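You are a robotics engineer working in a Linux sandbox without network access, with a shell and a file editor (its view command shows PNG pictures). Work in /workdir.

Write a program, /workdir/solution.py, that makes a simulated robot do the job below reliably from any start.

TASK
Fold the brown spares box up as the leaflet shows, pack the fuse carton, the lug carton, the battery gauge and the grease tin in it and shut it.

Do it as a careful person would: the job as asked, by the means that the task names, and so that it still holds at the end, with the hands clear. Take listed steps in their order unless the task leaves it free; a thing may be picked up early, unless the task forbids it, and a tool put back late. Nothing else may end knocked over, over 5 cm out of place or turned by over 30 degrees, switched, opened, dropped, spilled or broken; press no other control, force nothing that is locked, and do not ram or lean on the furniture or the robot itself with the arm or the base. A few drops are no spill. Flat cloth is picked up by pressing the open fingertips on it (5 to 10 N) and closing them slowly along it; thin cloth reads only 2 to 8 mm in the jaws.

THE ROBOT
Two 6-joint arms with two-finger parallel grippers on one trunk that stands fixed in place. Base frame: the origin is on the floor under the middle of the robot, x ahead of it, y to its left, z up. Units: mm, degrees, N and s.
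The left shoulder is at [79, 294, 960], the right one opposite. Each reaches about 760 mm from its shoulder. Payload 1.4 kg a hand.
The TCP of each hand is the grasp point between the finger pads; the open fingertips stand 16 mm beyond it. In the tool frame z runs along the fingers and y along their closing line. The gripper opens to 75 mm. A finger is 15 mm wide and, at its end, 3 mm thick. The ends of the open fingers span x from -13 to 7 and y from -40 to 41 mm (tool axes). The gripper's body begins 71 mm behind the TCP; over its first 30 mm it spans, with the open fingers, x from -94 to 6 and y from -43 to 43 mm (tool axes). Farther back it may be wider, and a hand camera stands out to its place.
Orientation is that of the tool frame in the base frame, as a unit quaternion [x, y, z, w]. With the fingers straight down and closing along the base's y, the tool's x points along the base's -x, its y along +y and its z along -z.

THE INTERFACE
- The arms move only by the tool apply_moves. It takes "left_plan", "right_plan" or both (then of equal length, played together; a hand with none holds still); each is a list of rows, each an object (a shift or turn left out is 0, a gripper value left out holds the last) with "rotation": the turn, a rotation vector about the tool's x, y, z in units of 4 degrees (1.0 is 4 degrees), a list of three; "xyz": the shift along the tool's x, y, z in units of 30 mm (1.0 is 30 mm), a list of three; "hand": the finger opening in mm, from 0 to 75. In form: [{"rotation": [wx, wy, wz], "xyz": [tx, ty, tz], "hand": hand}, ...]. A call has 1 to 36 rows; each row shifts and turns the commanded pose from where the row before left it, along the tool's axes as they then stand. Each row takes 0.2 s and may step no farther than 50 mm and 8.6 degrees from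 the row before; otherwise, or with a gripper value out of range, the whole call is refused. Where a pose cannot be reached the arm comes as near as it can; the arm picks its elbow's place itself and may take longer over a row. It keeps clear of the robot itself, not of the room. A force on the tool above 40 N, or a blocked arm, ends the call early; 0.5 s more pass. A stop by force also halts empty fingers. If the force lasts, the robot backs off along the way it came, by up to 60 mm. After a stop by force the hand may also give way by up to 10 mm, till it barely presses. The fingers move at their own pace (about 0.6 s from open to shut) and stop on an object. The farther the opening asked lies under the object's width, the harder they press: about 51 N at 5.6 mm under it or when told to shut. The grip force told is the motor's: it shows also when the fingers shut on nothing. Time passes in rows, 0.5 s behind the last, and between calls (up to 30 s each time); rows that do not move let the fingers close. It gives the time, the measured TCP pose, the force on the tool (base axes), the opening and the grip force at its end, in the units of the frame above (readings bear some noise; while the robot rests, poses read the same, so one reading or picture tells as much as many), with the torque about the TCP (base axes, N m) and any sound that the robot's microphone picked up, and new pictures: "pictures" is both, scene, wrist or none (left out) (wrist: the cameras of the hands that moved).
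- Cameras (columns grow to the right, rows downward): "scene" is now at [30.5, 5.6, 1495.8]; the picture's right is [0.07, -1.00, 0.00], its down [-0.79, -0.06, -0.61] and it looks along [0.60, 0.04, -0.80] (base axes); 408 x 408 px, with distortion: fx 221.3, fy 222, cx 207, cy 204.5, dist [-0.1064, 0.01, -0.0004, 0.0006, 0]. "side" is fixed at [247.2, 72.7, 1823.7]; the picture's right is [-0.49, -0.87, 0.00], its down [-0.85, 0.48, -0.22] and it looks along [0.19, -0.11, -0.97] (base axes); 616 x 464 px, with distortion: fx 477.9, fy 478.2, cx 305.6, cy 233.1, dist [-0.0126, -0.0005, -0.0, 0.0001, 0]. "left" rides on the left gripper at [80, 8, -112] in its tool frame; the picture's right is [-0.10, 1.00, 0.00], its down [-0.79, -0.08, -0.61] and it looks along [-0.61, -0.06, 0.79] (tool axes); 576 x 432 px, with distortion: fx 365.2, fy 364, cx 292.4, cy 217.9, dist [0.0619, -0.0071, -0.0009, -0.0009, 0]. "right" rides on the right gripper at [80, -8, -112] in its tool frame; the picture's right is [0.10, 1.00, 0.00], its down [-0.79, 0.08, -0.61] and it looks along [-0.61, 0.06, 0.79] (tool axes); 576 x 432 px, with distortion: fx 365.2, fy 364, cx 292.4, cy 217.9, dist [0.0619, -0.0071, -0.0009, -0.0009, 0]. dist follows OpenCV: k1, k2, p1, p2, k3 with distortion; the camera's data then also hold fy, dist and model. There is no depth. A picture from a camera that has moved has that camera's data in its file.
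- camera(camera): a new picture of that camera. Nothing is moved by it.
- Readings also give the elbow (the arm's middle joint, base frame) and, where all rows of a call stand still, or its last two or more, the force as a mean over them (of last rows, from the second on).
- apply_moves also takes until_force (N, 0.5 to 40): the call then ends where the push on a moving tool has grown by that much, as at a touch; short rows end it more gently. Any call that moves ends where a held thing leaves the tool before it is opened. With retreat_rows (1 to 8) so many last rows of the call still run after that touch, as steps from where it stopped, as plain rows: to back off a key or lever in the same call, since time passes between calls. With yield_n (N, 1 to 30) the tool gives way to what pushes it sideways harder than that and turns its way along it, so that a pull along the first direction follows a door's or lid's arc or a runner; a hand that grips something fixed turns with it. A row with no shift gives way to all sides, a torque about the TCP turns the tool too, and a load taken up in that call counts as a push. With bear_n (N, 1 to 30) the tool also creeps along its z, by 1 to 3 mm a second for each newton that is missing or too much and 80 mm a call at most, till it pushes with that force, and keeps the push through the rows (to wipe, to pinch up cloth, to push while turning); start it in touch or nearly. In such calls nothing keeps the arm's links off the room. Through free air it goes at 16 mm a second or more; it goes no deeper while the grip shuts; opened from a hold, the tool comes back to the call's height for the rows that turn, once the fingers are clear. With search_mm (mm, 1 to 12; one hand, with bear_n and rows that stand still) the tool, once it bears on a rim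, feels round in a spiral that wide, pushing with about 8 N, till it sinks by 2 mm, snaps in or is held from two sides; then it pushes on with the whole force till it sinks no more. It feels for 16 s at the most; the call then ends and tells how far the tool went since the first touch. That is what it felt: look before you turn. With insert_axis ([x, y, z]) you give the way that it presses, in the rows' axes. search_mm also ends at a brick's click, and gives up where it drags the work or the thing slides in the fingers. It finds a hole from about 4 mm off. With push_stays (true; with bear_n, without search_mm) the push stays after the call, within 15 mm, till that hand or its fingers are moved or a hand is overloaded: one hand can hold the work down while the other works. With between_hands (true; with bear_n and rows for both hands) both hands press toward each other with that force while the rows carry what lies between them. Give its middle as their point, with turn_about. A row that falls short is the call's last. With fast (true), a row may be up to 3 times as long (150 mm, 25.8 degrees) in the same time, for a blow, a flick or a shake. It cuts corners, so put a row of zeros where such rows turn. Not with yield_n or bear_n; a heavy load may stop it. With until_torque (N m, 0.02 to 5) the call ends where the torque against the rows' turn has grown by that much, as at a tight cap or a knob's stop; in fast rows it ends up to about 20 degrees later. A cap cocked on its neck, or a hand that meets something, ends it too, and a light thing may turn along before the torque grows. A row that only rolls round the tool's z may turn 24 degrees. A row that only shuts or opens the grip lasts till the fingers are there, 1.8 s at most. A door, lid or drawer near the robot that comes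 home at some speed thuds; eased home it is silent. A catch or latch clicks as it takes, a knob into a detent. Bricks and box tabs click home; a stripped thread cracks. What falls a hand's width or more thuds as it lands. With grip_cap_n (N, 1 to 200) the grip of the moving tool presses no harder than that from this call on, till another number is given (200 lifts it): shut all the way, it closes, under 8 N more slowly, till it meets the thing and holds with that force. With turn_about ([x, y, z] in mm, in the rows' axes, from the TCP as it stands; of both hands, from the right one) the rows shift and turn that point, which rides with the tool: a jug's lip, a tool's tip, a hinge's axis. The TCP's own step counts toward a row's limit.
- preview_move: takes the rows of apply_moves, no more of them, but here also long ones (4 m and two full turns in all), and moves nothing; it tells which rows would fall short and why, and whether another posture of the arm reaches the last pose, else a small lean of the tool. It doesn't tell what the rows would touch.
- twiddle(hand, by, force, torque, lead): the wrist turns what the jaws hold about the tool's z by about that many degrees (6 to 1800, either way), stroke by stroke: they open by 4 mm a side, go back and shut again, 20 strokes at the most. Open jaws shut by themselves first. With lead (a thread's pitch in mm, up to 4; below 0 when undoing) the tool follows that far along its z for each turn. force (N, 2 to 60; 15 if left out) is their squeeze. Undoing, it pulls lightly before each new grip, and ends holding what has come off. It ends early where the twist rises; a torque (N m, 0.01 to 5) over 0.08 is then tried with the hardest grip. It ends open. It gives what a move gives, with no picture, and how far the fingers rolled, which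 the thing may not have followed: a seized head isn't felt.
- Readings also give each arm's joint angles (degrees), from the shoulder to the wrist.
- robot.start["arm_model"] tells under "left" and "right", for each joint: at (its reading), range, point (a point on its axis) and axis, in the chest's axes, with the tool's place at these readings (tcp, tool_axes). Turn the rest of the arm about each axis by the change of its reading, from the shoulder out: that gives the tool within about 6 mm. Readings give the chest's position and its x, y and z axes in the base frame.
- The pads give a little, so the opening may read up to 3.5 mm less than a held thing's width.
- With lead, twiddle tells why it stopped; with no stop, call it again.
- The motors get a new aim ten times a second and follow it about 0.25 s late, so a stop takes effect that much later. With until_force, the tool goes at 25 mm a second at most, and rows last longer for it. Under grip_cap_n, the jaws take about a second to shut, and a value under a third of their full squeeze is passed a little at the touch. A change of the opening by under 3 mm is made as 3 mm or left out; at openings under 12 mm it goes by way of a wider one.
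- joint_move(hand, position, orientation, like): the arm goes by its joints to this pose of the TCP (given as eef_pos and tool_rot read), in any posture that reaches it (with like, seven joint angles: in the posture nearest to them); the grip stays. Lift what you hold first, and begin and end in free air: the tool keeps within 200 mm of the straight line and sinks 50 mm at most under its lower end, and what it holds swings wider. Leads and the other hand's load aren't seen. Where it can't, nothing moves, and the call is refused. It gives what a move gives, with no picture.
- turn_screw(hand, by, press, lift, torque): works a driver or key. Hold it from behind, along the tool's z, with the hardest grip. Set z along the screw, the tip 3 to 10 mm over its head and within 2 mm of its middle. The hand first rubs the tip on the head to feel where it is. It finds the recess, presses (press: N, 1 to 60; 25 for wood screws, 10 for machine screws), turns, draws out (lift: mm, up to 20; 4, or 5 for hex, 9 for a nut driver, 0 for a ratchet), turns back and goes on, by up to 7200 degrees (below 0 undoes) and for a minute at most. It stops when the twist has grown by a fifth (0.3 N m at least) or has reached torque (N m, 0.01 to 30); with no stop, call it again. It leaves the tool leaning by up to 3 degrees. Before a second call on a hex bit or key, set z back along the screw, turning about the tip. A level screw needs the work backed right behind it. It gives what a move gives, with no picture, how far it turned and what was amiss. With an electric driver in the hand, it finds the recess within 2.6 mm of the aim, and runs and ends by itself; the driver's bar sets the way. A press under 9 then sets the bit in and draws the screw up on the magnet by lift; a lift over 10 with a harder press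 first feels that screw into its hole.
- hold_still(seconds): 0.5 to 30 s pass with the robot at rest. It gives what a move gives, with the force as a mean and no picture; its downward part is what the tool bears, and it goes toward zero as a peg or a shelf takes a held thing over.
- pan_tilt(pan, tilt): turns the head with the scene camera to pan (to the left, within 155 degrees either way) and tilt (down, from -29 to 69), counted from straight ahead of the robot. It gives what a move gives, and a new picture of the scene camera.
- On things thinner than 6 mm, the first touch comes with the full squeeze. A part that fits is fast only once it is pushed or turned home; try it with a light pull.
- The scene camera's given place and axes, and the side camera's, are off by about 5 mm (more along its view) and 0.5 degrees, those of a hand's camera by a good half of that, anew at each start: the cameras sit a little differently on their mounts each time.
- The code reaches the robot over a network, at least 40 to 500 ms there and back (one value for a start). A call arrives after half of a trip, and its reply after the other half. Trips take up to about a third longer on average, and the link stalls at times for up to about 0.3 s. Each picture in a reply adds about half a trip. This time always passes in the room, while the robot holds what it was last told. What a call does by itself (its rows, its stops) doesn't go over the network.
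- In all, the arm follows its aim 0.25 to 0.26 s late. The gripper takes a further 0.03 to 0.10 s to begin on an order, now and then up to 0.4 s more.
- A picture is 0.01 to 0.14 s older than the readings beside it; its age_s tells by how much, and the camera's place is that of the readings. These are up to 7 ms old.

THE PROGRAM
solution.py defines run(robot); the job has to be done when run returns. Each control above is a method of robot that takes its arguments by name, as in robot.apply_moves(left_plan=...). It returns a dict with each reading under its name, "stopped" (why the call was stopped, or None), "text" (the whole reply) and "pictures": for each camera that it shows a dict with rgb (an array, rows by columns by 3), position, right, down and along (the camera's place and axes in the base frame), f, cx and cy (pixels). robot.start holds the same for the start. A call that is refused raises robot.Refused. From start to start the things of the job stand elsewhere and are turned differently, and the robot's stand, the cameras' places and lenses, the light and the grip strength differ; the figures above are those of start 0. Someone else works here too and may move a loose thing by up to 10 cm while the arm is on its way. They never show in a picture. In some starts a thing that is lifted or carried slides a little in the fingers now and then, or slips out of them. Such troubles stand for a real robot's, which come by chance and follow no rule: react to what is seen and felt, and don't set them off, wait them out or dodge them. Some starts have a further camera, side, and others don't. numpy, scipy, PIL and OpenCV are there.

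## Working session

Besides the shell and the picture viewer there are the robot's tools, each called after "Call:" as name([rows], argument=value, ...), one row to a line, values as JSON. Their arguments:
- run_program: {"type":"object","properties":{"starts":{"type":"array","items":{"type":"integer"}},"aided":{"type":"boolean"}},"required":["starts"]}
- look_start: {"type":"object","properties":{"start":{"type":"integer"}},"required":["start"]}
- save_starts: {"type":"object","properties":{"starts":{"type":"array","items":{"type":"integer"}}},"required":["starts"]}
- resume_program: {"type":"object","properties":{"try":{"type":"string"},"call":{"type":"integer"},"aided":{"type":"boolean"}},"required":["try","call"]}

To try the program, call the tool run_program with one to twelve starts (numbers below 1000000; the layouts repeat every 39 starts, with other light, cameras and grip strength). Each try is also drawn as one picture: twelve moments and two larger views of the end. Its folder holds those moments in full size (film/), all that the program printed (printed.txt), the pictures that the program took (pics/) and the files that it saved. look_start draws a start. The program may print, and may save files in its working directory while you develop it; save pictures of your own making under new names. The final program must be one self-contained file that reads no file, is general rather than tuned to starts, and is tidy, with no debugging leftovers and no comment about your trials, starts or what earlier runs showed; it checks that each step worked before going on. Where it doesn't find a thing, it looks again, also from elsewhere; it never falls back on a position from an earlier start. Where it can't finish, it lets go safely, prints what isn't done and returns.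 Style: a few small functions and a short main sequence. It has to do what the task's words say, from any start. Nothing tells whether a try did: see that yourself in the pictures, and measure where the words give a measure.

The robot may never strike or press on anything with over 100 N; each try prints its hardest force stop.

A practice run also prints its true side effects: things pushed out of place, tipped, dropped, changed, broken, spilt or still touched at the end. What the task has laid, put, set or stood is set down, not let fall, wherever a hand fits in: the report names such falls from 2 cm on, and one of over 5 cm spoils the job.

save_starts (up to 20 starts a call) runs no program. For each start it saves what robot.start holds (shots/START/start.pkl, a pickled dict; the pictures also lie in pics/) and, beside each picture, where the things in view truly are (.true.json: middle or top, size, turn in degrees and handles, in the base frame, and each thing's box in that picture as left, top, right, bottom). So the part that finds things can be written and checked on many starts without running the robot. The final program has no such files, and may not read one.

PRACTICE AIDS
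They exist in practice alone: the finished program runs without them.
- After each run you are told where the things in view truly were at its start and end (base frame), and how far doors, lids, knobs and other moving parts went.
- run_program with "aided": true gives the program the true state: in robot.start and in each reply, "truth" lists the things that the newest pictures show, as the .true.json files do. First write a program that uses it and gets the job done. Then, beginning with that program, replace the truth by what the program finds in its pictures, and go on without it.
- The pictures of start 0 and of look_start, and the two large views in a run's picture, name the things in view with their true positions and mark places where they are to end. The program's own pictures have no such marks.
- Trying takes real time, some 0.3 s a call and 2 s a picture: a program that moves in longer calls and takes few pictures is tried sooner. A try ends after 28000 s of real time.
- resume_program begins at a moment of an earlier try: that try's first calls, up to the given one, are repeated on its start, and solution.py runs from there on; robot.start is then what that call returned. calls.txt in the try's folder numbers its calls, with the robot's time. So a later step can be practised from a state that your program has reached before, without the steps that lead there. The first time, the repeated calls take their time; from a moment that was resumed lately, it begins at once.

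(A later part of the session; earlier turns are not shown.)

Call:
run_program(starts=[78,79,80,81,82,83,84,85,86,87,88,89])

```text
start 78: the program ran to its end; ended at 1918 s after 774 calls; force stops 0; side effects: none; picture: runs/095_start78/film.png
truly, at the start (base frame, mm): brown spares box middle [416.0, 65.0, 741.0], turned -169.0 degrees; fuse carton middle [366.0, 419.0, 749.0], turned 59.0 degrees; brown spares box inside top [416.0, 64.0, 743.0], turned -169.0 degrees; lug carton middle [524.0, 359.0, 750.0], turned -31.0 degrees; battery gauge middle [457.0, -380.0, 750.0], turned 108.0 degrees; grease tin middle [522.0, -293.0, 749.0], turned 139.0 degrees; brown spares box inner wall middle [385.0, 217.0, 741.0], turned to 0.0 degrees (shut 90.0, open 0.0); brown spares box wall top middle [390.0, 191.0, 741.0], turned to -0.0 degrees (shut 90.0, open 0.0); brown spares box front wall middle [396.0, 164.0, 741.0], turned to -0.0 degrees (shut 90.0, open 0.0); brown spares box right front ear middle [277.0, 142.0, 741.0], turned to -0.0 degrees (shut 90.0, open 0.0); brown spares box right side middle [297.0, 42.0, 741.0], turned to 0.0 degrees (shut 90.0, open 0.0); brown spares box left front ear middle [514.0, 189.0, 741.0], turned to -0.0 degrees (shut 90.0, open 0.0); brown spares box left side middle [534.0, 89.0, 741.0], turned to 0.0 degrees (shut 90.0, open 0.0); brown spares box back wall middle [435.0, -33.0, 741.0], turned to -0.0 degrees (shut 90.0, open 0.0); brown spares box right back ear middle [317.0, -57.0, 741.0], turned to 0.0 degrees (shut 90.0, open 0.0); brown spares box left back ear middle [553.0, -9.0, 741.0], turned to 0.0 degrees (shut 90.0, open 0.0)
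truly, at the end (base frame, mm): brown spares box middle [403.0, 78.0, 741.0], turned 176.0 degrees; fuse carton middle [440.0, 39.0, 752.0], turned -93.0 degrees; brown spares box inside top [403.0, 76.0, 743.0], turned 176.0 degrees; lug carton middle [365.0, 41.0, 753.0], turned -94.0 degrees; battery gauge middle [434.0, 100.0, 753.0], turned 176.0 degrees; grease tin middle [362.0, 103.0, 752.0], turned -135.0 degrees; brown spares box wall top middle [407.0, 151.0, 790.0], turned to 81.6 degrees (shut 90.0, open 0.0); brown spares box right front ear middle [340.0, 156.0, 765.0], turned to 89.6 degrees (shut 90.0, open 0.0); brown spares box front wall middle [407.0, 155.0, 766.0], turned to 89.5 degrees (shut 90.0, open 0.0); brown spares box inner wall middle [407.0, 148.0, 767.0], turned to 98.2 degrees (shut 90.0, open 0.0); brown spares box lid flap middle [407.0, 143.0, 763.0], turned to 83.7 degrees (shut 90.0, open 0.0); brown spares box left front ear middle [474.0, 147.0, 765.0], turned to 89.6 degrees (shut 90.0, open 0.0); brown spares box lid middle [402.0, 71.0, 786.0], turned to 95.1 degrees (shut 90.0, open 0.0); brown spares box right side middle [307.0, 84.0, 766.0], turned to 90.8 degrees (shut 90.0, open 0.0); brown spares box right lid wing middle [311.0, 79.0, 768.0], turned to 91.1 degrees (shut 90.0, open 0.0); brown spares box left side middle [499.0, 72.0, 766.0], turned to 90.4 degrees (shut 90.0, open 0.0)
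truly, parts that move: brown spares box inner wall turns from 90 (shut) to 0 (open) degrees: 0 at the start, -1.4 to 120.2 on the way, 98.2 at the end; brown spares box wall top turns from 90 (shut) to 0 (open) degrees: -0 at the start, -0 to 98.2 on the way, 81.6 at the end; brown spares box front wall turns from 90 (shut) to 0 (open) degrees: -0 at the start, -0.3 to 90.6 on the way, 89.5 at the end; brown spares box right front ear turns from 90 (shut) to 0 (open) degrees: -0 at the start, -55.1 to 154 on the way, 89.6 at the end; brown spares box right side turns from 90 (shut) to 0 (open) degrees: 0 at the start, 0 to 155.5 on the way, 90.8 at the end; brown spares box left front ear turns from 90 (shut) to 0 (open) degrees: -0 at the start, -48.6 to 154.3 on the way, 89.6 at the end; brown spares box left side turns from 90 (shut) to 0 (open) degrees: 0 at the start, 0 to 154.2 on the way, 90.4 at the end; brown spares box back wall turns from 90 (shut) to 0 (open) degrees: -0 at the start, -2 to 90.5 on the way, 87.6 at the end
Trying again: the fingers missed the right side
Trying again: the fingers missed the right side
Trying again: the battery gauge is not in the fingers
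The box is folded, packed and shut.

start 79: the program ran to its end; ended at 1465 s after 658 calls; force stops 0; side effects: none; picture: runs/095_start79/film.png
truly, at the start (base frame, mm): brown spares box middle [319.0, 90.0, 741.0], turned 176.0 degrees; fuse carton middle [310.0, 348.0, 749.0], turned -131.0 degrees; brown spares box inside top [319.0, 89.0, 743.0], turned 176.0 degrees; lug carton middle [358.0, 444.0, 750.0], turned -39.0 degrees; battery gauge middle [385.0, -407.0, 750.0], turned -174.0 degrees; grease tin middle [508.0, -290.0, 749.0], turned -113.0 degrees; brown spares box front wall middle [326.0, 191.0, 741.0], turned to -0.0 degrees (shut 90.0, open 0.0); brown spares box lid middle [305.0, -105.0, 741.0], turned to 0.0 degrees (shut 90.0, open 0.0); brown spares box wall top middle [328.0, 218.0, 741.0], turned to -0.0 degrees (shut 90.0, open 0.0); brown spares box inner wall middle [330.0, 245.0, 741.0], turned to 0.0 degrees (shut 90.0, open 0.0); brown spares box back wall middle [311.0, -10.0, 741.0], turned to -0.0 degrees (shut 90.0, open 0.0); brown spares box left lid wing middle [414.0, -116.0, 741.0], turned to 0.0 degrees (shut 90.0, open 0.0); brown spares box lid flap middle [298.0, -196.0, 741.0], turned to 0.0 degrees (shut 90.0, open 0.0); brown spares box left front ear middle [446.0, 184.0, 741.0], turned to -0.0 degrees (shut 90.0, open 0.0); brown spares box right lid wing middle [194.0, -101.0, 741.0], turned to 0.0 degrees (shut 90.0, open 0.0); brown spares box right front ear middle [206.0, 201.0, 741.0], turned to -0.0 degrees (shut 90.0, open 0.0)
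truly, at the end (base frame, mm): brown spares box middle [379.0, 38.0, 742.0], turned 169.0 degrees; fuse carton middle [310.0, 348.0, 749.0], turned -131.0 degrees; brown spares box inside top [379.0, 36.0, 743.0], turned 169.0 degrees; lug carton middle [358.0, 444.0, 750.0], turned -39.0 degrees; battery gauge middle [385.0, -407.0, 750.0], turned -174.0 degrees; grease tin middle [391.0, -516.0, 749.0], turned -169.0 degrees; brown spares box lid flap middle [324.0, -244.0, 742.0], turned to 0.5 degrees (shut 90.0, open 0.0); brown spares box left lid wing middle [447.0, -179.0, 751.0], turned to 29.8 degrees (shut 90.0, open 0.0); brown spares box wall top middle [393.0, 110.0, 790.0], turned to 79.5 degrees (shut 90.0, open 0.0); brown spares box right front ear middle [327.0, 123.0, 765.0], turned to 89.6 degrees (shut 90.0, open 0.0); brown spares box lid middle [341.0, -155.0, 741.0], turned to 0.0 degrees (shut 90.0, open 0.0); brown spares box front wall middle [394.0, 113.0, 766.0], turned to 89.5 degrees (shut 90.0, open 0.0); brown spares box inner wall middle [392.0, 106.0, 767.0], turned to 99.5 degrees (shut 90.0, open 0.0); brown spares box right lid wing middle [241.0, -139.0, 757.0], turned to 59.5 degrees (shut 90.0, open 0.0); brown spares box left front ear middle [459.0, 97.0, 765.0], turned to 89.6 degrees (shut 90.0, open 0.0); brown spares box right side middle [284.0, 56.0, 766.0], turned to 90.1 degrees (shut 90.0, open 0.0)
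truly, parts that move: brown spares box front wall turns from 90 (shut) to 0 (open) degrees: -0 at the start, -1.1 to 90.6 on the way, 89.5 at the end; brown spares box lid turns from 90 (shut) to 0 (open) degrees: 0 at the start, -0.6 to 2.1 on the way, 0 at the end; brown spares box wall top turns from 90 (shut) to 0 (open) degrees: -0 at the start, -0 to 98.1 on the way, 79.5 at the end; brown spares box inner wall turns from 90 (shut) to 0 (open) degrees: 0 at the start, -1.2 to 119.4 on the way, 99.5 at the end; brown spares box back wall turns from 90 (shut) to 0 (open) degrees: -0 at the start, -2.8 to 1.8 on the way, -0 at the end; brown spares box left lid wing turns from 90 (shut) to 0 (open) degrees: 0 at the start, 0 to 63.1 on the way, 29.8 at the end; brown spares box lid flap turns from 90 (shut) to 0 (open) degrees: 0 at the start, 0 to 0.5 on the way, 0.5 at the end; brown spares box left front ear turns from 90 (shut) to 0 (open) degrees: -0 at the start, -45.8 to 153.7 on the way, 89.6 at the end
Not done: lifting the left wing, lifting the flap, folding the right wing, folding the left wing, raising the lid, raising the back wall, packing the fuse carton, packing the lug carton, packing the battery gauge, packing the grease tin, shutting the lid

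start 80: the program ran to its end; ended at 2022 s after 776 calls; force stops 0; side effects: none; picture: runs/095_start80/film.png
truly, at the start (base frame, mm): brown spares box middle [439.0, 100.0, 741.0], turned -156.0 degrees; fuse carton middle [561.0, 364.0, 749.0], turned -77.0 degrees; brown spares box inside top [439.0, 98.0, 743.0], turned -156.0 degrees; lug carton middle [405.0, 357.0, 750.0], turned -117.0 degrees; battery gauge middle [330.0, -270.0, 750.0], turned 120.0 degrees; grease tin middle [483.0, -333.0, 749.0], turned 4.0 degrees; brown spares box wall top middle [387.0, 217.0, 741.0], turned to -0.0 degrees (shut 90.0, open 0.0); brown spares box front wall middle [398.0, 192.0, 741.0], turned to -0.0 degrees (shut 90.0, open 0.0); brown spares box inner wall middle [376.0, 242.0, 741.0], turned to 0.0 degrees (shut 90.0, open 0.0); brown spares box right front ear middle [287.0, 145.0, 741.0], turned to -0.0 degrees (shut 90.0, open 0.0); brown spares box right side middle [328.0, 51.0, 741.0], turned to 0.0 degrees (shut 90.0, open 0.0); brown spares box left front ear middle [508.0, 242.0, 741.0], turned to -0.0 degrees (shut 90.0, open 0.0); brown spares box right back ear middle [369.0, -40.0, 741.0], turned to 0.0 degrees (shut 90.0, open 0.0); brown spares box left side middle [549.0, 149.0, 741.0], turned to 0.0 degrees (shut 90.0, open 0.0); brown spares box right lid wing middle [419.0, -127.0, 741.0], turned to 0.0 degrees (shut 90.0, open 0.0); brown spares box back wall middle [480.0, 8.0, 741.0], turned to -0.0 degrees (shut 90.0, open 0.0)
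truly, at the end (base frame, mm): brown spares box middle [411.0, -16.0, 741.0], turned 5.0 degrees; fuse carton middle [371.0, 14.0, 752.0], turned -86.0 degrees; brown spares box inside top [411.0, -15.0, 743.0], turned 5.0 degrees; lug carton middle [444.0, 20.0, 753.0], turned 95.0 degrees; battery gauge middle [379.0, -45.0, 753.0], turned -177.0 degrees; grease tin middle [450.0, -38.0, 752.0], turned 99.0 degrees; brown spares box wall top middle [417.0, -90.0, 790.0], turned to 85.4 degrees (shut 90.0, open 0.0); brown spares box left front ear middle [350.0, -95.0, 766.0], turned to 89.6 degrees (shut 90.0, open 0.0); brown spares box front wall middle [418.0, -93.0, 766.0], turned to 89.4 degrees (shut 90.0, open 0.0); brown spares box inner wall middle [417.0, -86.0, 766.0], turned to 93.7 degrees (shut 90.0, open 0.0); brown spares box lid flap middle [417.0, -81.0, 763.0], turned to 84.6 degrees (shut 90.0, open 0.0); brown spares box right front ear middle [485.0, -84.0, 766.0], turned to 89.6 degrees (shut 90.0, open 0.0); brown spares box back wall middle [405.0, 61.0, 766.0], turned to 87.5 degrees (shut 90.0, open 0.0); brown spares box left back ear middle [336.0, 51.0, 766.0], turned to 89.4 degrees (shut 90.0, open 0.0); brown spares box right back ear middle [475.0, 62.0, 766.0], turned to 89.5 degrees (shut 90.0, open 0.0)
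truly, parts that move: brown spares box wall top turns from 90 (shut) to 0 (open) degrees: -0 at the start, -0.1 to 98.2 on the way, 85.4 at the end; brown spares box front wall turns from 90 (shut) to 0 (open) degrees: -0 at the start, -0.3 to 90.6 on the way, 89.4 at the end; brown spares box inner wall turns from 90 (shut) to 0 (open) degrees: 0 at the start, 0 to 120.5 on the way, 93.7 at the end; brown spares box right front ear turns from 90 (shut) to 0 (open) degrees: -0 at the start, -43.2 to 154 on the way, 89.6 at the end; brown spares box right side turns from 90 (shut) to 0 (open) degrees: 0 at the start, 0 to 152.3 on the way, 89.7 at the end; brown spares box left front ear turns from 90 (shut) to 0 (open) degrees: -0 at the start, -53.5 to 154.5 on the way, 89.6 at the end; brown spares box right back ear turns from 90 (shut) to 0 (open) degrees: 0 at the start, -43.6 to 153.8 on the way, 89.5 at the end; brown spares box left side turns from 90 (shut) to 0 (open) degrees: 0 at the start, 0 to 155.1 on the way, 89 at the end
Trying again: the battery gauge is not in the fingers
The box is folded, packed and shut.

start 81: the program ran to its end; ended at 2126 s after 855 calls; force stops 1, the hardest at 40 N; side effects: none; picture: runs/095_start81/film.png
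truly, at the start (base frame, mm): brown spares box middle [395.0, 60.0, 741.0], turned 11.0 degrees; fuse carton middle [478.0, 471.0, 749.0], turned -136.0 degrees; brown spares box inside top [394.0, 62.0, 743.0], turned 11.0 degrees; lug carton middle [299.0, 533.0, 750.0], turned -26.0 degrees; battery gauge middle [371.0, -257.0, 750.0], turned 48.0 degrees; grease tin middle [263.0, -168.0, 749.0], turned -119.0 degrees; brown spares box left side middle [276.0, 37.0, 741.0], turned to 0.0 degrees (shut 90.0, open 0.0); brown spares box left front ear middle [297.0, -64.0, 741.0], turned to -0.0 degrees (shut 90.0, open 0.0); brown spares box left lid wing middle [247.0, 234.0, 741.0], turned to 0.0 degrees (shut 90.0, open 0.0); brown spares box lid flap middle [338.0, 342.0, 741.0], turned to 0.0 degrees (shut 90.0, open 0.0); brown spares box lid middle [356.0, 253.0, 741.0], turned to 0.0 degrees (shut 90.0, open 0.0); brown spares box front wall middle [415.0, -38.0, 741.0], turned to -0.0 degrees (shut 90.0, open 0.0); brown spares box left back ear middle [257.0, 135.0, 741.0], turned to 0.0 degrees (shut 90.0, open 0.0); brown spares box wall top middle [420.0, -65.0, 741.0], turned to -0.0 degrees (shut 90.0, open 0.0); brown spares box back wall middle [375.0, 159.0, 741.0], turned to -0.0 degrees (shut 90.0, open 0.0); brown spares box inner wall middle [425.0, -92.0, 741.0], turned to 0.0 degrees (shut 90.0, open 0.0)
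truly, at the end (base frame, mm): brown spares box middle [369.0, 47.0, 741.0], turned 164.0 degrees; fuse carton middle [395.0, 4.0, 752.0], turned 74.0 degrees; brown spares box inside top [369.0, 46.0, 743.0], turned 164.0 degrees; lug carton middle [322.0, 25.0, 753.0], turned 74.0 degrees; battery gauge middle [415.0, 68.0, 753.0], turned 164.0 degrees; brown spares box wall top middle [389.0, 118.0, 790.0], turned to 82.6 degrees (shut 90.0, open 0.0); brown spares box right front ear middle [325.0, 136.0, 766.0], turned to 89.6 degrees (shut 90.0, open 0.0); brown spares box front wall middle [390.0, 121.0, 766.0], turned to 89.4 degrees (shut 90.0, open 0.0); brown spares box inner wall middle [388.0, 114.0, 767.0], turned to 96.5 degrees (shut 90.0, open 0.0); brown spares box lid flap middle [387.0, 110.0, 763.0], turned to 84.6 degrees (shut 90.0, open 0.0); leaflet middle [649.0, 223.0, 873.0], turned -91.0 degrees; brown spares box left front ear middle [454.0, 99.0, 765.0], turned to 89.6 degrees (shut 90.0, open 0.0); brown spares box right side middle [276.0, 74.0, 766.0], turned to 89.7 degrees (shut 90.0, open 0.0); brown spares box right lid wing middle [279.0, 68.0, 768.0], turned to 88.5 degrees (shut 90.0, open 0.0); brown spares box lid middle [367.0, 40.0, 786.0], turned to 95.1 degrees (shut 90.0, open 0.0)
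truly, parts that move: brown spares box left side turns from 90 (shut) to 0 (open) degrees: 0 at the start, 0 to 151.9 on the way, 90.2 at the end; brown spares box left front ear turns from 90 (shut) to 0 (open) degrees: -0 at the start, -41.6 to 154.8 on the way, 89.6 at the end; brown spares box left lid wing turns from 90 (shut) to 0 (open) degrees: 0 at the start, 0 to 154 on the way, 88 at the end; brown spares box lid flap turns from 90 (shut) to 0 (open) degrees: 0 at the start, 0 to 117.3 on the way, 84.6 at the end; brown spares box lid turns from 90 (shut) to 0 (open) degrees: 0 at the start, -0.6 to 95.1 on the way, 95.1 at the end; brown spares box front wall turns from 90 (shut) to 0 (open) degrees: -0 at the start, -1.2 to 90.6 on the way, 89.4 at the end; brown spares box left back ear turns from 90 (shut) to 0 (open) degrees: 0 at the start, -42.1 to 153.7 on the way, 89.6 at the end; brown spares box wall top turns from 90 (shut) to 0 (open) degrees: -0 at the start, -0 to 98 on the way, 82.6 at the end
Trying again: a move was cut short: out of reach
Trying again: a move was cut short: stopped in row 8 (right hand): the force on the tool passed its limit at 40 N (the readings are from after the stop); the commanded pose is now the measured one
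The box is folded, packed and shut.

start 82: the program ran to its end; ended at 2125 s after 830 calls; force stops 0; side effects: none; picture: runs/095_start82/film.png
truly, at the start (base frame, mm): brown spares box middle [499.0, 61.0, 741.0], turned -179.0 degrees; fuse carton middle [436.0, 458.0, 749.0], turned -141.0 degrees; brown spares box inside top [499.0, 60.0, 743.0], turned -179.0 degrees; lug carton middle [388.0, 312.0, 750.0], turned -87.0 degrees; battery gauge middle [380.0, -229.0, 750.0], turned -163.0 degrees; grease tin middle [494.0, -338.0, 749.0], turned 16.0 degrees; brown spares box right back ear middle [380.0, -40.0, 741.0], turned to 0.0 degrees (shut 90.0, open 0.0); brown spares box right lid wing middle [391.0, -139.0, 741.0], turned to 0.0 degrees (shut 90.0, open 0.0); brown spares box right front ear middle [377.0, 162.0, 741.0], turned to -0.0 degrees (shut 90.0, open 0.0); brown spares box right side middle [378.0, 60.0, 741.0], turned to 0.0 degrees (shut 90.0, open 0.0); brown spares box back wall middle [500.0, -39.0, 741.0], turned to -0.0 degrees (shut 90.0, open 0.0); brown spares box lid middle [501.0, -135.0, 741.0], turned to 0.0 degrees (shut 90.0, open 0.0); brown spares box inner wall middle [497.0, 216.0, 741.0], turned to 0.0 degrees (shut 90.0, open 0.0); brown spares box wall top middle [497.0, 189.0, 741.0], turned to -0.0 degrees (shut 90.0, open 0.0); brown spares box front wall middle [497.0, 162.0, 741.0], turned to -0.0 degrees (shut 90.0, open 0.0); brown spares box lid flap middle [502.0, -226.0, 741.0], turned to 0.0 degrees (shut 90.0, open 0.0)
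truly, at the end (base frame, mm): brown spares box middle [399.0, 55.0, 741.0], turned 179.0 degrees; fuse carton middle [435.0, 21.0, 752.0], turned 89.0 degrees; lug carton middle [358.0, 22.0, 753.0], turned -90.0 degrees; grease tin middle [362.0, 82.0, 752.0], turned 98.0 degrees; brown spares box wall top middle [400.0, 129.0, 790.0], turned to 81.7 degrees (shut 90.0, open 0.0); brown spares box front wall middle [400.0, 132.0, 766.0], turned to 89.5 degrees (shut 90.0, open 0.0); brown spares box inner wall middle [400.0, 125.0, 767.0], turned to 97.4 degrees (shut 90.0, open 0.0); brown spares box lid flap middle [400.0, 121.0, 763.0], turned to 84.6 degrees (shut 90.0, open 0.0); brown spares box left front ear middle [468.0, 127.0, 766.0], turned to 89.6 degrees (shut 90.0, open 0.0); brown spares box lid middle [399.0, 48.0, 786.0], turned to 95.1 degrees (shut 90.0, open 0.0); brown spares box right side middle [303.0, 58.0, 766.0], turned to 90.8 degrees (shut 90.0, open 0.0); brown spares box right lid wing middle [306.0, 53.0, 768.0], turned to 88.9 degrees (shut 90.0, open 0.0)
truly, parts that move: brown spares box right back ear turns from 90 (shut) to 0 (open) degrees: 0 at the start, -48.2 to 154.8 on the way, 89.8 at the end; brown spares box right lid wing turns from 90 (shut) to 0 (open) degrees: 0 at the start, 0 to 155.4 on the way, 88.9 at the end; brown spares box right front ear turns from 90 (shut) to 0 (open) degrees: -0 at the start, -47.8 to 154.6 on the way, 89.6 at the end; brown spares box right side turns from 90 (shut) to 0 (open) degrees: 0 at the start, 0 to 153.5 on the way, 90.8 at the end; brown spares box back wall turns from 90 (shut) to 0 (open) degrees: -0 at the start, -2.2 to 90.5 on the way, 87.5 at the end; brown spares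 box lid turns from 90 (shut) to 0 (open) degrees: 0 at the start, -0.2 to 95.1 on the way, 95.1 at the end; brown spares box inner wall turns from 90 (shut) to 0 (open) degrees: 0 at the start, -1.4 to 119.9 on the way, 97.4 at the end; brown spares box wall top turns from 90 (shut) to 0 (open) degrees: -0 at the start, -0 to 98.4 on the way, 81.7 at the end
Trying again: the fuse carton is not in the fingers
Trying again: the grease tin is not where it was
The box is folded, packed and shut.

start 83: the program ran to its end; ended at 1946 s after 702 calls; force stops 0; side effects: none; picture: runs/095_start83/film.png
truly, at the start (base frame, mm): brown spares box middle [367.0, -42.0, 741.0], turned 169.0 degrees; fuse carton middle [310.0, 313.0, 749.0], turned -57.0 degrees; brown spares box inside top [367.0, -43.0, 743.0], turned 169.0 degrees; lug carton middle [483.0, 388.0, 750.0], turned -91.0 degrees; battery gauge middle [499.0, -364.0, 750.0], turned -20.0 degrees; grease tin middle [405.0, -412.0, 749.0], turned -101.0 degrees; brown spares box back wall middle [348.0, -140.0, 741.0], turned to -0.0 degrees (shut 90.0, open 0.0); brown spares box right front ear middle [268.0, 82.0, 741.0], turned to -0.0 degrees (shut 90.0, open 0.0); brown spares box right back ear middle [230.0, -117.0, 741.0], turned to 0.0 degrees (shut 90.0, open 0.0); brown spares box inner wall middle [396.0, 111.0, 741.0], turned to -0.0 degrees (shut 90.0, open 0.0); brown spares box wall top middle [391.0, 84.0, 741.0], turned to -0.0 degrees (shut 90.0, open 0.0); brown spares box front wall middle [386.0, 57.0, 741.0], turned to -0.0 degrees (shut 90.0, open 0.0); brown spares box lid middle [330.0, -234.0, 741.0], turned to -0.0 degrees (shut 90.0, open 0.0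); brown spares box right side middle [248.0, -19.0, 741.0], turned to 0.0 degrees (shut 90.0, open 0.0); brown spares box right lid wing middle [221.0, -216.0, 741.0], turned to 0.0 degrees (shut 90.0, open 0.0); brown spares box left back ear middle [466.0, -163.0, 741.0], turned to 0.0 degrees (shut 90.0, open 0.0)
truly, at the end (base frame, mm): brown spares box middle [311.0, -89.0, 741.0], turned 5.0 degrees; fuse carton middle [269.0, -60.0, 752.0], turned -85.0 degrees; brown spares box inside top [311.0, -87.0, 743.0], turned 5.0 degrees; lug carton middle [344.0, -53.0, 753.0], turned -84.0 degrees; battery gauge middle [279.0, -116.0, 753.0], turned 5.0 degrees; grease tin middle [350.0, -111.0, 752.0], turned -6.0 degrees; brown spares box wall top middle [317.0, -162.0, 790.0], turned to 85.5 degrees (shut 90.0, open 0.0); brown spares box front wall middle [318.0, -165.0, 766.0], turned to 89.4 degrees (shut 90.0, open 0.0); brown spares box inner wall middle [317.0, -158.0, 766.0], turned to 93.6 degrees (shut 90.0, open 0.0); brown spares box left front ear middle [250.0, -168.0, 766.0], turned to 89.6 degrees (shut 90.0, open 0.0); brown spares box right front ear middle [384.0, -156.0, 766.0], turned to 89.6 degrees (shut 90.0, open 0.0); brown spares box lid flap middle [317.0, -154.0, 763.0], turned to 84.7 degrees (shut 90.0, open 0.0); brown spares box lid middle [310.0, -82.0, 786.0], turned to 95.0 degrees (shut 90.0, open 0.0); brown spares box left side middle [214.0, -98.0, 766.0], turned to 89.7 degrees (shut 90.0, open 0.0); brown spares box right side middle [407.0, -80.0, 766.0], turned to 89.7 degrees (shut 90.0, open 0.0); brown spares box left lid wing middle [219.0, -92.0, 768.0], turned to 92.6 degrees (shut 90.0, open 0.0)
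truly, parts that move: brown spares box back wall turns from 90 (shut) to 0 (open) degrees: -0 at the start, -2.3 to 90.5 on the way, 87.6 at the end; brown spares box right front ear turns from 90 (shut) to 0 (open) degrees: -0 at the start, -48.1 to 154.5 on the way, 89.6 at the end; brown spares box right back ear turns from 90 (shut) to 0 (open) degrees: 0 at the start, -48.5 to 153.9 on the way, 89.9 at the end; brown spares box inner wall turns from 90 (shut) to 0 (open) degrees: -0 at the start, -0.4 to 120.1 on the way, 93.6 at the end; brown spares box wall top turns from 90 (shut) to 0 (open) degrees: -0 at the start, -0.1 to 98 on the way, 85.5 at the end; brown spares box front wall turns from 90 (shut) to 0 (open) degrees: -0 at the start, -0.2 to 90.6 on the way, 89.4 at the end; brown spares box lid turns from 90 (shut) to 0 (open) degrees: -0 at the start, -0.7 to 95 on the way, 95 at the end; brown spares box right side turns from 90 (shut) to 0 (open) degrees: 0 at the start, 0 to 153.5 on the way, 89.7 at the end
The box is folded, packed and shut.

start 84: the program ran to its end; ended at 2234 s after 871 calls; force stops 1, the hardest at 40 N; side effects: none; picture: runs/095_start84/film.png
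truly, at the start (base frame, mm): brown spares box middle [370.0, 4.0, 741.0], turned -14.0 degrees; fuse carton middle [219.0, 288.0, 749.0], turned 50.0 degrees; brown spares box inside top [370.0, 6.0, 743.0], turned -14.0 degrees; lug carton middle [345.0, 387.0, 750.0], turned 42.0 degrees; battery gauge middle [235.0, -315.0, 750.0], turned 54.0 degrees; grease tin middle [405.0, -262.0, 749.0], turned 176.0 degrees; brown spares box wall top middle [339.0, -120.0, 741.0], turned to -0.0 degrees (shut 90.0, open 0.0); brown spares box front wall middle [346.0, -94.0, 741.0], turned to -0.0 degrees (shut 90.0, open 0.0); brown spares box inner wall middle [332.0, -146.0, 741.0], turned to 0.0 degrees (shut 90.0, open 0.0); brown spares box left front ear middle [228.0, -66.0, 741.0], turned to -0.0 degrees (shut 90.0, open 0.0); brown spares box left lid wing middle [311.0, 224.0, 741.0], turned to 0.0 degrees (shut 90.0, open 0.0); brown spares box lid middle [418.0, 195.0, 741.0], turned to 0.0 degrees (shut 90.0, open 0.0); brown spares box left back ear middle [277.0, 131.0, 741.0], turned to 0.0 degrees (shut 90.0, open 0.0); brown spares box right front ear middle [462.0, -124.0, 741.0], turned to -0.0 degrees (shut 90.0, open 0.0); brown spares box left side middle [253.0, 34.0, 741.0], turned to 0.0 degrees (shut 90.0, open 0.0); brown spares box back wall middle [394.0, 102.0, 741.0], turned to -0.0 degrees (shut 90.0, open 0.0)
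truly, at the end (base frame, mm): brown spares box middle [337.0, 85.0, 741.0], turned -150.0 degrees; fuse carton middle [390.0, 73.0, 752.0], turned -60.0 degrees; brown spares box inside top [338.0, 83.0, 743.0], turned -150.0 degrees; lug carton middle [326.0, 33.0, 753.0], turned -60.0 degrees; grease tin middle [295.0, 86.0, 752.0], turned -64.0 degrees; brown spares box left front ear middle [359.0, 182.0, 766.0], turned to 89.6 degrees (shut 90.0, open 0.0); brown spares box wall top middle [301.0, 149.0, 790.0], turned to 81.3 degrees (shut 90.0, open 0.0); brown spares box front wall middle [299.0, 151.0, 766.0], turned to 89.5 degrees (shut 90.0, open 0.0); brown spares box inner wall middle [303.0, 145.0, 767.0], turned to 97.7 degrees (shut 90.0, open 0.0); brown spares box lid flap middle [305.0, 141.0, 763.0], turned to 84.5 degrees (shut 90.0, open 0.0); brown spares box left side middle [421.0, 133.0, 766.0], turned to 89.8 degrees (shut 90.0, open 0.0); brown spares box left lid wing middle [420.0, 126.0, 768.0], turned to 88.9 degrees (shut 90.0, open 0.0); brown spares box lid middle [341.0, 79.0, 786.0], turned to 95.1 degrees (shut 90.0, open 0.0); brown spares box left back ear middle [434.0, 56.0, 766.0], turned to 89.4 degrees (shut 90.0, open 0.0)
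truly, parts that move: brown spares box wall top turns from 90 (shut) to 0 (open) degrees: -0 at the start, -0 to 98.1 on the way, 81.3 at the end; brown spares box front wall turns from 90 (shut) to 0 (open) degrees: -0 at the start, -0.2 to 90.6 on the way, 89.5 at the end; brown spares box inner wall turns from 90 (shut) to 0 (open) degrees: 0 at the start, -0.7 to 118.6 on the way, 97.7 at the end; brown spares box left front ear turns from 90 (shut) to 0 (open) degrees: -0 at the start, -48 to 154.1 on the way, 89.6 at the end; brown spares box left lid wing turns from 90 (shut) to 0 (open) degrees: 0 at the start, 0 to 154.5 on the way, 88.9 at the end; brown spares box lid turns from 90 (shut) to 0 (open) degrees: 0 at the start, -0.9 to 95.1 on the way, 95.1 at the end; brown spares box left back ear turns from 90 (shut) to 0 (open) degrees: 0 at the start, -47.9 to 154.3 on the way, 89.4 at the end; brown spares box right front ear turns from 90 (shut) to 0 (open) degrees: -0 at the start, -50.5 to 154.6 on the way, 89.6 at the end
Trying again: a move was cut short: stopped in row 2 (right hand): the force on the tool passed its limit at 40 N (the readings are from after the stop); the commanded pose is now the measured one
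The box is folded, packed and shut.

start 85: the program ran to its end; ended at 2319 s after 830 calls; force stops 5, the hardest at 40 N; side effects: none; picture: runs/095_start85/film.png
truly, at the start (base frame, mm): brown spares box middle [388.0, 128.0, 741.0], turned -153.0 degrees; fuse carton middle [267.0, 338.0, 749.0], turned -85.0 degrees; brown spares box inside top [388.0, 127.0, 743.0], turned -153.0 degrees; lug carton middle [358.0, 361.0, 750.0], turned -44.0 degrees; battery gauge middle [376.0, -373.0, 750.0], turned 95.0 degrees; grease tin middle [575.0, -277.0, 749.0], turned 144.0 degrees; brown spares box front wall middle [341.0, 218.0, 741.0], turned to -0.0 degrees (shut 90.0, open 0.0); brown spares box wall top middle [328.0, 242.0, 741.0], turned to -0.0 degrees (shut 90.0, open 0.0); brown spares box right lid wing middle [382.0, -99.0, 741.0], turned to 0.0 degrees (shut 90.0, open 0.0); brown spares box inner wall middle [316.0, 266.0, 741.0], turned to 0.0 degrees (shut 90.0, open 0.0); brown spares box right back ear middle [327.0, -16.0, 741.0], turned to 0.0 degrees (shut 90.0, open 0.0); brown spares box right front ear middle [233.0, 164.0, 741.0], turned to -0.0 degrees (shut 90.0, open 0.0); brown spares box left front ear middle [447.0, 275.0, 741.0], turned to -0.0 degrees (shut 90.0, open 0.0); brown spares box right side middle [281.0, 73.0, 741.0], turned to 0.0 degrees (shut 90.0, open 0.0); brown spares box left side middle [495.0, 184.0, 741.0], turned to 0.0 degrees (shut 90.0, open 0.0); brown spares box lid middle [478.0, -46.0, 741.0], turned to 0.0 degrees (shut 90.0, open 0.0)
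truly, at the end (base frame, mm): brown spares box middle [397.0, -17.0, 741.0], turned 2.0 degrees; fuse carton middle [357.0, 13.0, 752.0], turned -88.0 degrees; brown spares box inside top [397.0, -16.0, 743.0], turned 2.0 degrees; lug carton middle [430.0, 14.0, 753.0], turned -88.0 degrees; battery gauge middle [365.0, -47.0, 753.0], turned 3.0 degrees; grease tin middle [439.0, -46.0, 752.0], turned -35.0 degrees; brown spares box wall top middle [399.0, -91.0, 790.0], turned to 81.4 degrees (shut 90.0, open 0.0); brown spares box front wall middle [399.0, -94.0, 766.0], turned to 89.5 degrees (shut 90.0, open 0.0); brown spares box inner wall middle [399.0, -87.0, 767.0], turned to 97.7 degrees (shut 90.0, open 0.0); brown spares box lid flap middle [399.0, -83.0, 763.0], turned to 84.6 degrees (shut 90.0, open 0.0); brown spares box right front ear middle [466.0, -89.0, 766.0], turned to 89.6 degrees (shut 90.0, open 0.0); brown spares box back wall middle [395.0, 60.0, 766.0], turned to 87.5 degrees (shut 90.0, open 0.0); brown spares box left back ear middle [325.0, 54.0, 766.0], turned to 89.4 degrees (shut 90.0, open 0.0); brown spares box right back ear middle [465.0, 58.0, 765.0], turned to 89.4 degrees (shut 90.0, open 0.0)
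truly, parts that move: brown spares box front wall turns from 90 (shut) to 0 (open) degrees: -0 at the start, -0.2 to 90.6 on the way, 89.5 at the end; brown spares box wall top turns from 90 (shut) to 0 (open) degrees: -0 at the start, -0 to 98 on the way, 81.4 at the end; brown spares box right lid wing turns from 90 (shut) to 0 (open) degrees: 0 at the start, 0 to 156.4 on the way, 89.4 at the end; brown spares box inner wall turns from 90 (shut) to 0 (open) degrees: 0 at the start, 0 to 120 on the way, 97.7 at the end; brown spares box right back ear turns from 90 (shut) to 0 (open) degrees: 0 at the start, -48.8 to 153.7 on the way, 89.4 at the end; brown spares box right front ear turns from 90 (shut) to 0 (open) degrees: -0 at the start, -48.4 to 153.9 on the way, 89.6 at the end; brown spares box left front ear turns from 90 (shut) to 0 (open) degrees: -0 at the start, -55.5 to 154.1 on the way, 89.6 at the end; brown spares box right side turns from 90 (shut) to 0 (open) degrees: 0 at the start, 0 to 153.5 on the way, 90 at the end
Trying again: a move was cut short: stopped in row 7 (right hand): the force on the tool passed its limit at 40 N (the readings are from after the stop); the commanded pose is now the measured one
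Trying again: a move was cut short: stopped in row 7 (right hand): the force on the tool passed its limit at 40 N (the readings are from after the stop); the commanded pose is now the measured one
The box is folded, packed and shut.

start 86: the program ran to its end; ended at 2079 s after 751 calls; force stops 0; side effects: none; picture: runs/095_start86/film.png
truly, at the start (base frame, mm): brown spares box middle [422.0, 78.0, 741.0], turned -37.0 degrees; fuse carton middle [303.0, 544.0, 749.0], turned 173.0 degrees; brown spares box inside top [423.0, 79.0, 743.0], turned -37.0 degrees; lug carton middle [391.0, 525.0, 750.0], turned 90.0 degrees; battery gauge middle [343.0, -198.0, 750.0], turned -2.0 degrees; grease tin middle [547.0, -223.0, 749.0], turned -158.0 degrees; brown spares box inner wall middle [329.0, -47.0, 741.0], turned to 0.0 degrees (shut 90.0, open 0.0); brown spares box wall top middle [345.0, -25.0, 741.0], turned to -0.0 degrees (shut 90.0, open 0.0); brown spares box front wall middle [362.0, -3.0, 741.0], turned to -0.0 degrees (shut 90.0, open 0.0); brown spares box left front ear middle [264.0, 67.0, 741.0], turned to -0.0 degrees (shut 90.0, open 0.0); brown spares box left back ear middle [385.0, 230.0, 741.0], turned to 0.0 degrees (shut 90.0, open 0.0); brown spares box left side middle [325.0, 150.0, 741.0], turned to 0.0 degrees (shut 90.0, open 0.0); brown spares box left lid wing middle [452.0, 304.0, 741.0], turned to 0.0 degrees (shut 90.0, open 0.0); brown spares box right front ear middle [458.0, -76.0, 741.0], turned to -0.0 degrees (shut 90.0, open 0.0); brown spares box back wall middle [482.0, 159.0, 741.0], turned to -0.0 degrees (shut 90.0, open 0.0); brown spares box lid middle [539.0, 235.0, 741.0],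 turned to 0.0 degrees (shut 90.0, open 0.0)
truly, at the end (base frame, mm): brown spares box middle [314.0, 113.0, 741.0], turned 178.0 degrees; fuse carton middle [351.0, 88.0, 752.0], turned -92.0 degrees; brown spares box inside top [314.0, 112.0, 743.0], turned 178.0 degrees; lug carton middle [270.0, 82.0, 753.0], turned -93.0 degrees; battery gauge middle [349.0, 146.0, 753.0], turned -1.0 degrees; grease tin middle [280.0, 139.0, 752.0], turned -69.0 degrees; brown spares box wall top middle [316.0, 187.0, 790.0], turned to 83.1 degrees (shut 90.0, open 0.0); brown spares box front wall middle [316.0, 190.0, 766.0], turned to 89.5 degrees (shut 90.0, open 0.0); brown spares box inner wall middle [316.0, 183.0, 767.0], turned to 96.7 degrees (shut 90.0, open 0.0); brown spares box left front ear middle [383.0, 185.0, 766.0], turned to 89.6 degrees (shut 90.0, open 0.0); brown spares box lid flap middle [316.0, 179.0, 763.0], turned to 84.0 degrees (shut 90.0, open 0.0); brown spares box lid middle [314.0, 106.0, 786.0], turned to 94.9 degrees (shut 90.0, open 0.0); brown spares box left side middle [411.0, 111.0, 766.0], turned to 89.8 degrees (shut 90.0, open 0.0); brown spares box left lid wing middle [405.0, 106.0, 768.0], turned to 92.2 degrees (shut 90.0, open 0.0); brown spares box right side middle [218.0, 116.0, 766.0], turned to 89.7 degrees (shut 90.0, open 0.0); brown spares box right lid wing middle [223.0, 111.0, 768.0], turned to 92.5 degrees (shut 90.0, open 0.0)
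truly, parts that move: brown spares box inner wall turns from 90 (shut) to 0 (open) degrees: 0 at the start, -1.5 to 119.1 on the way, 96.7 at the end; brown spares box wall top turns from 90 (shut) to 0 (open) degrees: -0 at the start, -0.1 to 98.2 on the way, 83.1 at the end; brown spares box front wall turns from 90 (shut) to 0 (open) degrees: -0 at the start, -0.2 to 90.6 on the way, 89.5 at the end; brown spares box left front ear turns from 90 (shut) to 0 (open) degrees: -0 at the start, -27.8 to 155.2 on the way, 89.6 at the end; brown spares box left back ear turns from 90 (shut) to 0 (open) degrees: 0 at the start, -27.7 to 154.7 on the way, 90.8 at the end; brown spares box left side turns from 90 (shut) to 0 (open) degrees: 0 at the start, 0 to 146.2 on the way, 89.8 at the end; brown spares box left lid wing turns from 90 (shut) to 0 (open) degrees: 0 at the start, 0 to 157.5 on the way, 92.2 at the end; brown spares box right front ear turns from 90 (shut) to 0 (open) degrees: -0 at the start, -49.3 to 154.3 on the way, 89.6 at the end
The box is folded, packed and shut.

start 87: the program ran to its end; ended at 1799 s after 736 calls; force stops 0; side effects: none; picture: runs/095_start87/film.png
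truly, at the start (base frame, mm): brown spares box middle [408.0, 29.0, 741.0], turned -13.0 degrees; fuse carton middle [534.0, 390.0, 749.0], turned -64.0 degrees; brown spares box inside top [409.0, 30.0, 743.0], turned -13.0 degrees; lug carton middle [344.0, 433.0, 750.0], turned -126.0 degrees; battery gauge middle [345.0, -242.0, 750.0], turned 178.0 degrees; grease tin middle [457.0, -272.0, 749.0], turned -176.0 degrees; brown spares box left lid wing middle [344.0, 247.0, 741.0], turned to 0.0 degrees (shut 90.0, open 0.0); brown spares box inner wall middle [375.0, -123.0, 741.0], turned to 0.0 degrees (shut 90.0, open 0.0); brown spares box left back ear middle [312.0, 153.0, 741.0], turned to 0.0 degrees (shut 90.0, open 0.0); brown spares box wall top middle [380.0, -96.0, 741.0], turned to -0.0 degrees (shut 90.0, open 0.0); brown spares box left front ear middle [268.0, -45.0, 741.0], turned to -0.0 degrees (shut 90.0, open 0.0); brown spares box front wall middle [386.0, -70.0, 741.0], turned to -0.0 degrees (shut 90.0, open 0.0); brown spares box lid middle [451.0, 220.0, 741.0], turned to 0.0 degrees (shut 90.0, open 0.0); brown spares box back wall middle [430.0, 127.0, 741.0], turned to -0.0 degrees (shut 90.0, open 0.0); brown spares box lid flap middle [471.0, 309.0, 741.0], turned to 0.0 degrees (shut 90.0, open 0.0); brown spares box left side middle [290.0, 55.0, 741.0], turned to 0.0 degrees (shut 90.0, open 0.0)
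truly, at the end (base frame, mm): brown spares box middle [361.0, 119.0, 741.0], turned -177.0 degrees; fuse carton middle [400.0, 89.0, 752.0], turned -87.0 degrees; brown spares box inside top [362.0, 118.0, 743.0], turned -177.0 degrees; lug carton middle [323.0, 78.0, 753.0], turned 93.0 degrees; battery gauge middle [389.0, 155.0, 753.0], turned 4.0 degrees; brown spares box wall top middle [358.0, 193.0, 790.0], turned to 82.0 degrees (shut 90.0, open 0.0); brown spares box front wall middle [357.0, 196.0, 766.0], turned to 89.5 degrees (shut 90.0, open 0.0); brown spares box inner wall middle [358.0, 189.0, 767.0], turned to 97.9 degrees (shut 90.0, open 0.0); brown spares box right front ear middle [291.0, 189.0, 765.0], turned to 89.6 degrees (shut 90.0, open 0.0); brown spares box lid flap middle [358.0, 185.0, 763.0], turned to 83.6 degrees (shut 90.0, open 0.0); brown spares box left front ear middle [425.0, 196.0, 766.0], turned to 89.6 degrees (shut 90.0, open 0.0); brown spares box lid middle [362.0, 112.0, 786.0], turned to 95.0 degrees (shut 90.0, open 0.0); brown spares box right side middle [265.0, 114.0, 766.0], turned to 90.4 degrees (shut 90.0, open 0.0); brown spares box right lid wing middle [270.0, 110.0, 768.0], turned to 91.8 degrees (shut 90.0, open 0.0); brown spares box left side middle [458.0, 124.0, 766.0], turned to 89.7 degrees (shut 90.0, open 0.0); brown spares box left lid wing middle [453.0, 119.0, 768.0], turned to 91.0 degrees (shut 90.0, open 0.0)
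truly, parts that move: brown spares box left lid wing turns from 90 (shut) to 0 (open) degrees: 0 at the start, 0 to 157.2 on the way, 91 at the end; brown spares box inner wall turns from 90 (shut) to 0 (open) degrees: 0 at the start, -0.8 to 116 on the way, 97.9 at the end; brown spares box left back ear turns from 90 (shut) to 0 (open) degrees: 0 at the start, -43.7 to 155 on the way, 89.4 at the end; brown spares box wall top turns from 90 (shut) to 0 (open) degrees: -0 at the start, -0 to 98.2 on the way, 82 at the end; brown spares box left front ear turns from 90 (shut) to 0 (open) degrees: -0 at the start, -43.2 to 155.2 on the way, 89.6 at the end; brown spares box front wall turns from 90 (shut) to 0 (open) degrees: -0 at the start, -0.3 to 90.6 on the way, 89.5 at the end; brown spares box lid turns from 90 (shut) to 0 (open) degrees: 0 at the start, -1.4 to 95.1 on the way, 95 at the end; brown spares box back wall turns from 90 (shut) to 0 (open) degrees: -0 at the start, -2.2 to 90.6 on the way, 87.5 at the end
The box is folded, packed and shut.

start 88: the program ran to its end; ended at 2324 s after 946 calls; force stops 1, the hardest at 40 N; side effects: none; picture: runs/095_start88/film.png
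truly, at the start (base frame, mm): brown spares box middle [430.0, -117.0, 741.0], turned -11.0 degrees; fuse carton middle [434.0, 293.0, 749.0], turned -169.0 degrees; brown spares box inside top [431.0, -116.0, 743.0], turned -11.0 degrees; lug carton middle [615.0, 373.0, 750.0], turned -146.0 degrees; battery gauge middle [460.0, -381.0, 750.0], turned -79.0 degrees; grease tin middle [595.0, -325.0, 749.0], turned 30.0 degrees; brown spares box left front ear middle [293.0, -196.0, 741.0], turned to -0.0 degrees (shut 90.0, open 0.0); brown spares box front wall middle [412.0, -217.0, 741.0], turned to -0.0 degrees (shut 90.0, open 0.0); brown spares box wall top middle [407.0, -243.0, 741.0], turned to -0.0 degrees (shut 90.0, open 0.0); brown spares box left side middle [312.0, -95.0, 741.0], turned to 0.0 degrees (shut 90.0, open 0.0); brown spares box inner wall middle [402.0, -270.0, 741.0], turned to 0.0 degrees (shut 90.0, open 0.0); brown spares box left lid wing middle [358.0, 99.0, 741.0], turned to 0.0 degrees (shut 90.0, open 0.0); brown spares box left back ear middle [330.0, 3.0, 741.0], turned to 0.0 degrees (shut 90.0, open 0.0); brown spares box right front ear middle [530.0, -240.0, 741.0], turned to -0.0 degrees (shut 90.0, open 0.0); brown spares box back wall middle [449.0, -18.0, 741.0], turned to -0.0 degrees (shut 90.0, open 0.0); brown spares box right side middle [549.0, -139.0, 741.0], turned to 0.0 degrees (shut 90.0, open 0.0)
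truly, at the end (base frame, mm): brown spares box middle [409.0, -18.0, 741.0], turned -5.0 degrees; fuse carton middle [373.0, 17.0, 752.0], turned 84.0 degrees; brown spares box inside top [409.0, -16.0, 743.0], turned -5.0 degrees; lug carton middle [448.0, 11.0, 753.0], turned 84.0 degrees; battery gauge middle [372.0, -39.0, 753.0], turned 174.0 degrees; grease tin middle [446.0, -47.0, 752.0], turned 115.0 degrees; brown spares box wall top middle [402.0, -91.0, 790.0], turned to 80.3 degrees (shut 90.0, open 0.0); brown spares box left front ear middle [335.0, -84.0, 766.0], turned to 89.6 degrees (shut 90.0, open 0.0); brown spares box front wall middle [402.0, -94.0, 766.0], turned to 89.6 degrees (shut 90.0, open 0.0); brown spares box inner wall middle [403.0, -87.0, 767.0], turned to 99.8 degrees (shut 90.0, open 0.0); brown spares box lid flap middle [403.0, -83.0, 763.0], turned to 83.5 degrees (shut 90.0, open 0.0); brown spares box right front ear middle [469.0, -97.0, 765.0], turned to 89.6 degrees (shut 90.0, open 0.0); brown spares box left back ear middle [347.0, 62.0, 766.0], turned to 90.5 degrees (shut 90.0, open 0.0); brown spares box back wall middle [417.0, 60.0, 766.0], turned to 87.6 degrees (shut 90.0, open 0.0)
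truly, parts that move: brown spares box left front ear turns from 90 (shut) to 0 (open) degrees: -0 at the start, -56 to 154.2 on the way, 89.6 at the end; brown spares box front wall turns from 90 (shut) to 0 (open) degrees: -0 at the start, -1.1 to 90.6 on the way, 89.6 at the end; brown spares box wall top turns from 90 (shut) to 0 (open) degrees: -0 at the start, -0 to 98.3 on the way, 80.3 at the end; brown spares box left side turns from 90 (shut) to 0 (open) degrees: 0 at the start, 0 to 155.7 on the way, 89.7 at the end; brown spares box inner wall turns from 90 (shut) to 0 (open) degrees: 0 at the start, -1.1 to 119.9 on the way, 99.8 at the end; brown spares box left lid wing turns from 90 (shut) to 0 (open) degrees: 0 at the start, 0 to 158.1 on the way, 93.3 at the end; brown spares box left back ear turns from 90 (shut) to 0 (open) degrees: 0 at the start, -56.4 to 152.8 on the way, 90.5 at the end; brown spares box right front ear turns from 90 (shut) to 0 (open) degrees: -0 at the start, -53.7 to 155.2 on the way, 89.6 at the end
Trying again: a move was cut short: stopped in row 1 (right hand): the force on the tool passed its limit at 40 N (the readings are from after the stop); the commanded pose is now the measured one
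The box is folded, packed and shut.

start 89: the program ran to its end; ended at 2202 s after 861 calls; force stops 0; side effects: none; picture: runs/095_start89/film.png
truly, at the start (base frame, mm): brown spares box middle [385.0, 181.0, 741.0], turned -148.0 degrees; fuse carton middle [408.0, 466.0, 749.0], turned -50.0 degrees; brown spares box inside top [385.0, 180.0, 743.0], turned -148.0 degrees; lug carton middle [289.0, 441.0, 750.0], turned 53.0 degrees; battery gauge middle [357.0, -307.0, 750.0], turned -119.0 degrees; grease tin middle [282.0, -63.0, 749.0], turned 32.0 degrees; brown spares box inner wall middle [302.0, 312.0, 741.0], turned to 0.0 degrees (shut 90.0, open 0.0); brown spares box wall top middle [316.0, 290.0, 741.0], turned to -0.0 degrees (shut 90.0, open 0.0); brown spares box front wall middle [331.0, 266.0, 741.0], turned to -0.0 degrees (shut 90.0, open 0.0); brown spares box right front ear middle [228.0, 204.0, 741.0], turned to -0.0 degrees (shut 90.0, open 0.0); brown spares box right back ear middle [336.0, 32.0, 741.0], turned to 0.0 degrees (shut 90.0, open 0.0); brown spares box right side middle [282.0, 117.0, 741.0], turned to 0.0 degrees (shut 90.0, open 0.0); brown spares box right lid wing middle [397.0, -46.0, 741.0], turned to 0.0 degrees (shut 90.0, open 0.0); brown spares box left front ear middle [432.0, 332.0, 741.0], turned to -0.0 degrees (shut 90.0, open 0.0); brown spares box back wall middle [438.0, 96.0, 741.0], turned to -0.0 degrees (shut 90.0, open 0.0); brown spares box left side middle [487.0, 245.0, 741.0], turned to 0.0 degrees (shut 90.0, open 0.0)
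truly, at the end (base frame, mm): brown spares box middle [433.0, -8.0, 741.0], turned 18.0 degrees; fuse carton middle [385.0, 10.0, 752.0], turned -71.0 degrees; brown spares box inside top [432.0, -7.0, 743.0], turned 18.0 degrees; lug carton middle [458.0, 38.0, 753.0], turned -71.0 degrees; battery gauge middle [411.0, -45.0, 753.0], turned 18.0 degrees; grease tin middle [478.0, -21.0, 752.0], turned -40.0 degrees; brown spares box lid flap middle [383.0, 143.0, 927.0], turned to 39.8 degrees (shut 90.0, open 0.0); brown spares box lid middle [390.0, 122.0, 843.0], turned to 20.5 degrees (shut 90.0, open 0.0); brown spares box right lid wing middle [482.0, 136.0, 852.0], turned to 90.5 degrees (shut 90.0, open 0.0); brown spares box left lid wing middle [305.0, 78.0, 852.0], turned to 82.2 degrees (shut 90.0, open 0.0); brown spares box left front ear middle [392.0, -99.0, 766.0], turned to 89.6 degrees (shut 90.0, open 0.0); brown spares box wall top middle [456.0, -78.0, 790.0], turned to 83.0 degrees (shut 90.0, open 0.0); brown spares box front wall middle [457.0, -81.0, 766.0], turned to 89.4 degrees (shut 90.0, open 0.0); brown spares box back wall middle [404.0, 80.0, 759.0], turned to 46.8 degrees (shut 90.0, open 0.0); brown spares box inner wall middle [455.0, -74.0, 767.0], turned to 96.1 degrees (shut 90.0, open 0.0); brown spares box right back ear middle [476.0, 83.0, 766.0], turned to 90.1 degrees (shut 90.0, open 0.0)
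truly, parts that move: brown spares box inner wall turns from 90 (shut) to 0 (open) degrees: 0 at the start, -1.1 to 116.2 on the way, 96.1 at the end; brown spares box wall top turns from 90 (shut) to 0 (open) degrees: -0 at the start, -0.1 to 98.2 on the way, 83 at the end; brown spares box front wall turns from 90 (shut) to 0 (open) degrees: -0 at the start, -1 to 90.6 on the way, 89.4 at the end; brown spares box right front ear turns from 90 (shut) to 0 (open) degrees: -0 at the start, -41.5 to 152.8 on the way, 89.6 at the end; brown spares box right back ear turns from 90 (shut) to 0 (open) degrees: 0 at the start, -41.4 to 153.5 on the way, 90.1 at the end; brown spares box right side turns from 90 (shut) to 0 (open) degrees: 0 at the start, 0 to 149.9 on the way, 89.2 at the end; brown spares box right lid wing turns from 90 (shut) to 0 (open) degrees: 0 at the start, 0 to 157 on the way, 90.5 at the end; brown spares box left front ear turns from 90 (shut) to 0 (open) degrees: -0 at the start, -57.4 to 155 on the way, 89.6 at the end
Trying again: the box is not where it was
Trying again: the arms cannot reach for shutting the lid
Trying again: the arms cannot reach for shutting the lid
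Trying again: the arms cannot reach for shutting the lid
Trying again: the arms cannot reach for shutting the lid
Trying again: the arms cannot reach for shutting the lid
Trying again: the arms cannot reach for shutting the lid
Trying again: the arms cannot reach for shutting the lid
Trying again: the arms cannot reach for shutting the lid
Trying again: the arms cannot reach for shutting the lid
Trying again: the arms cannot reach for shutting the lid
Trying again: the arms cannot reach for shutting the lid
Stopped: the arms cannot reach for shutting the lid
Not done: shutting the lid
```

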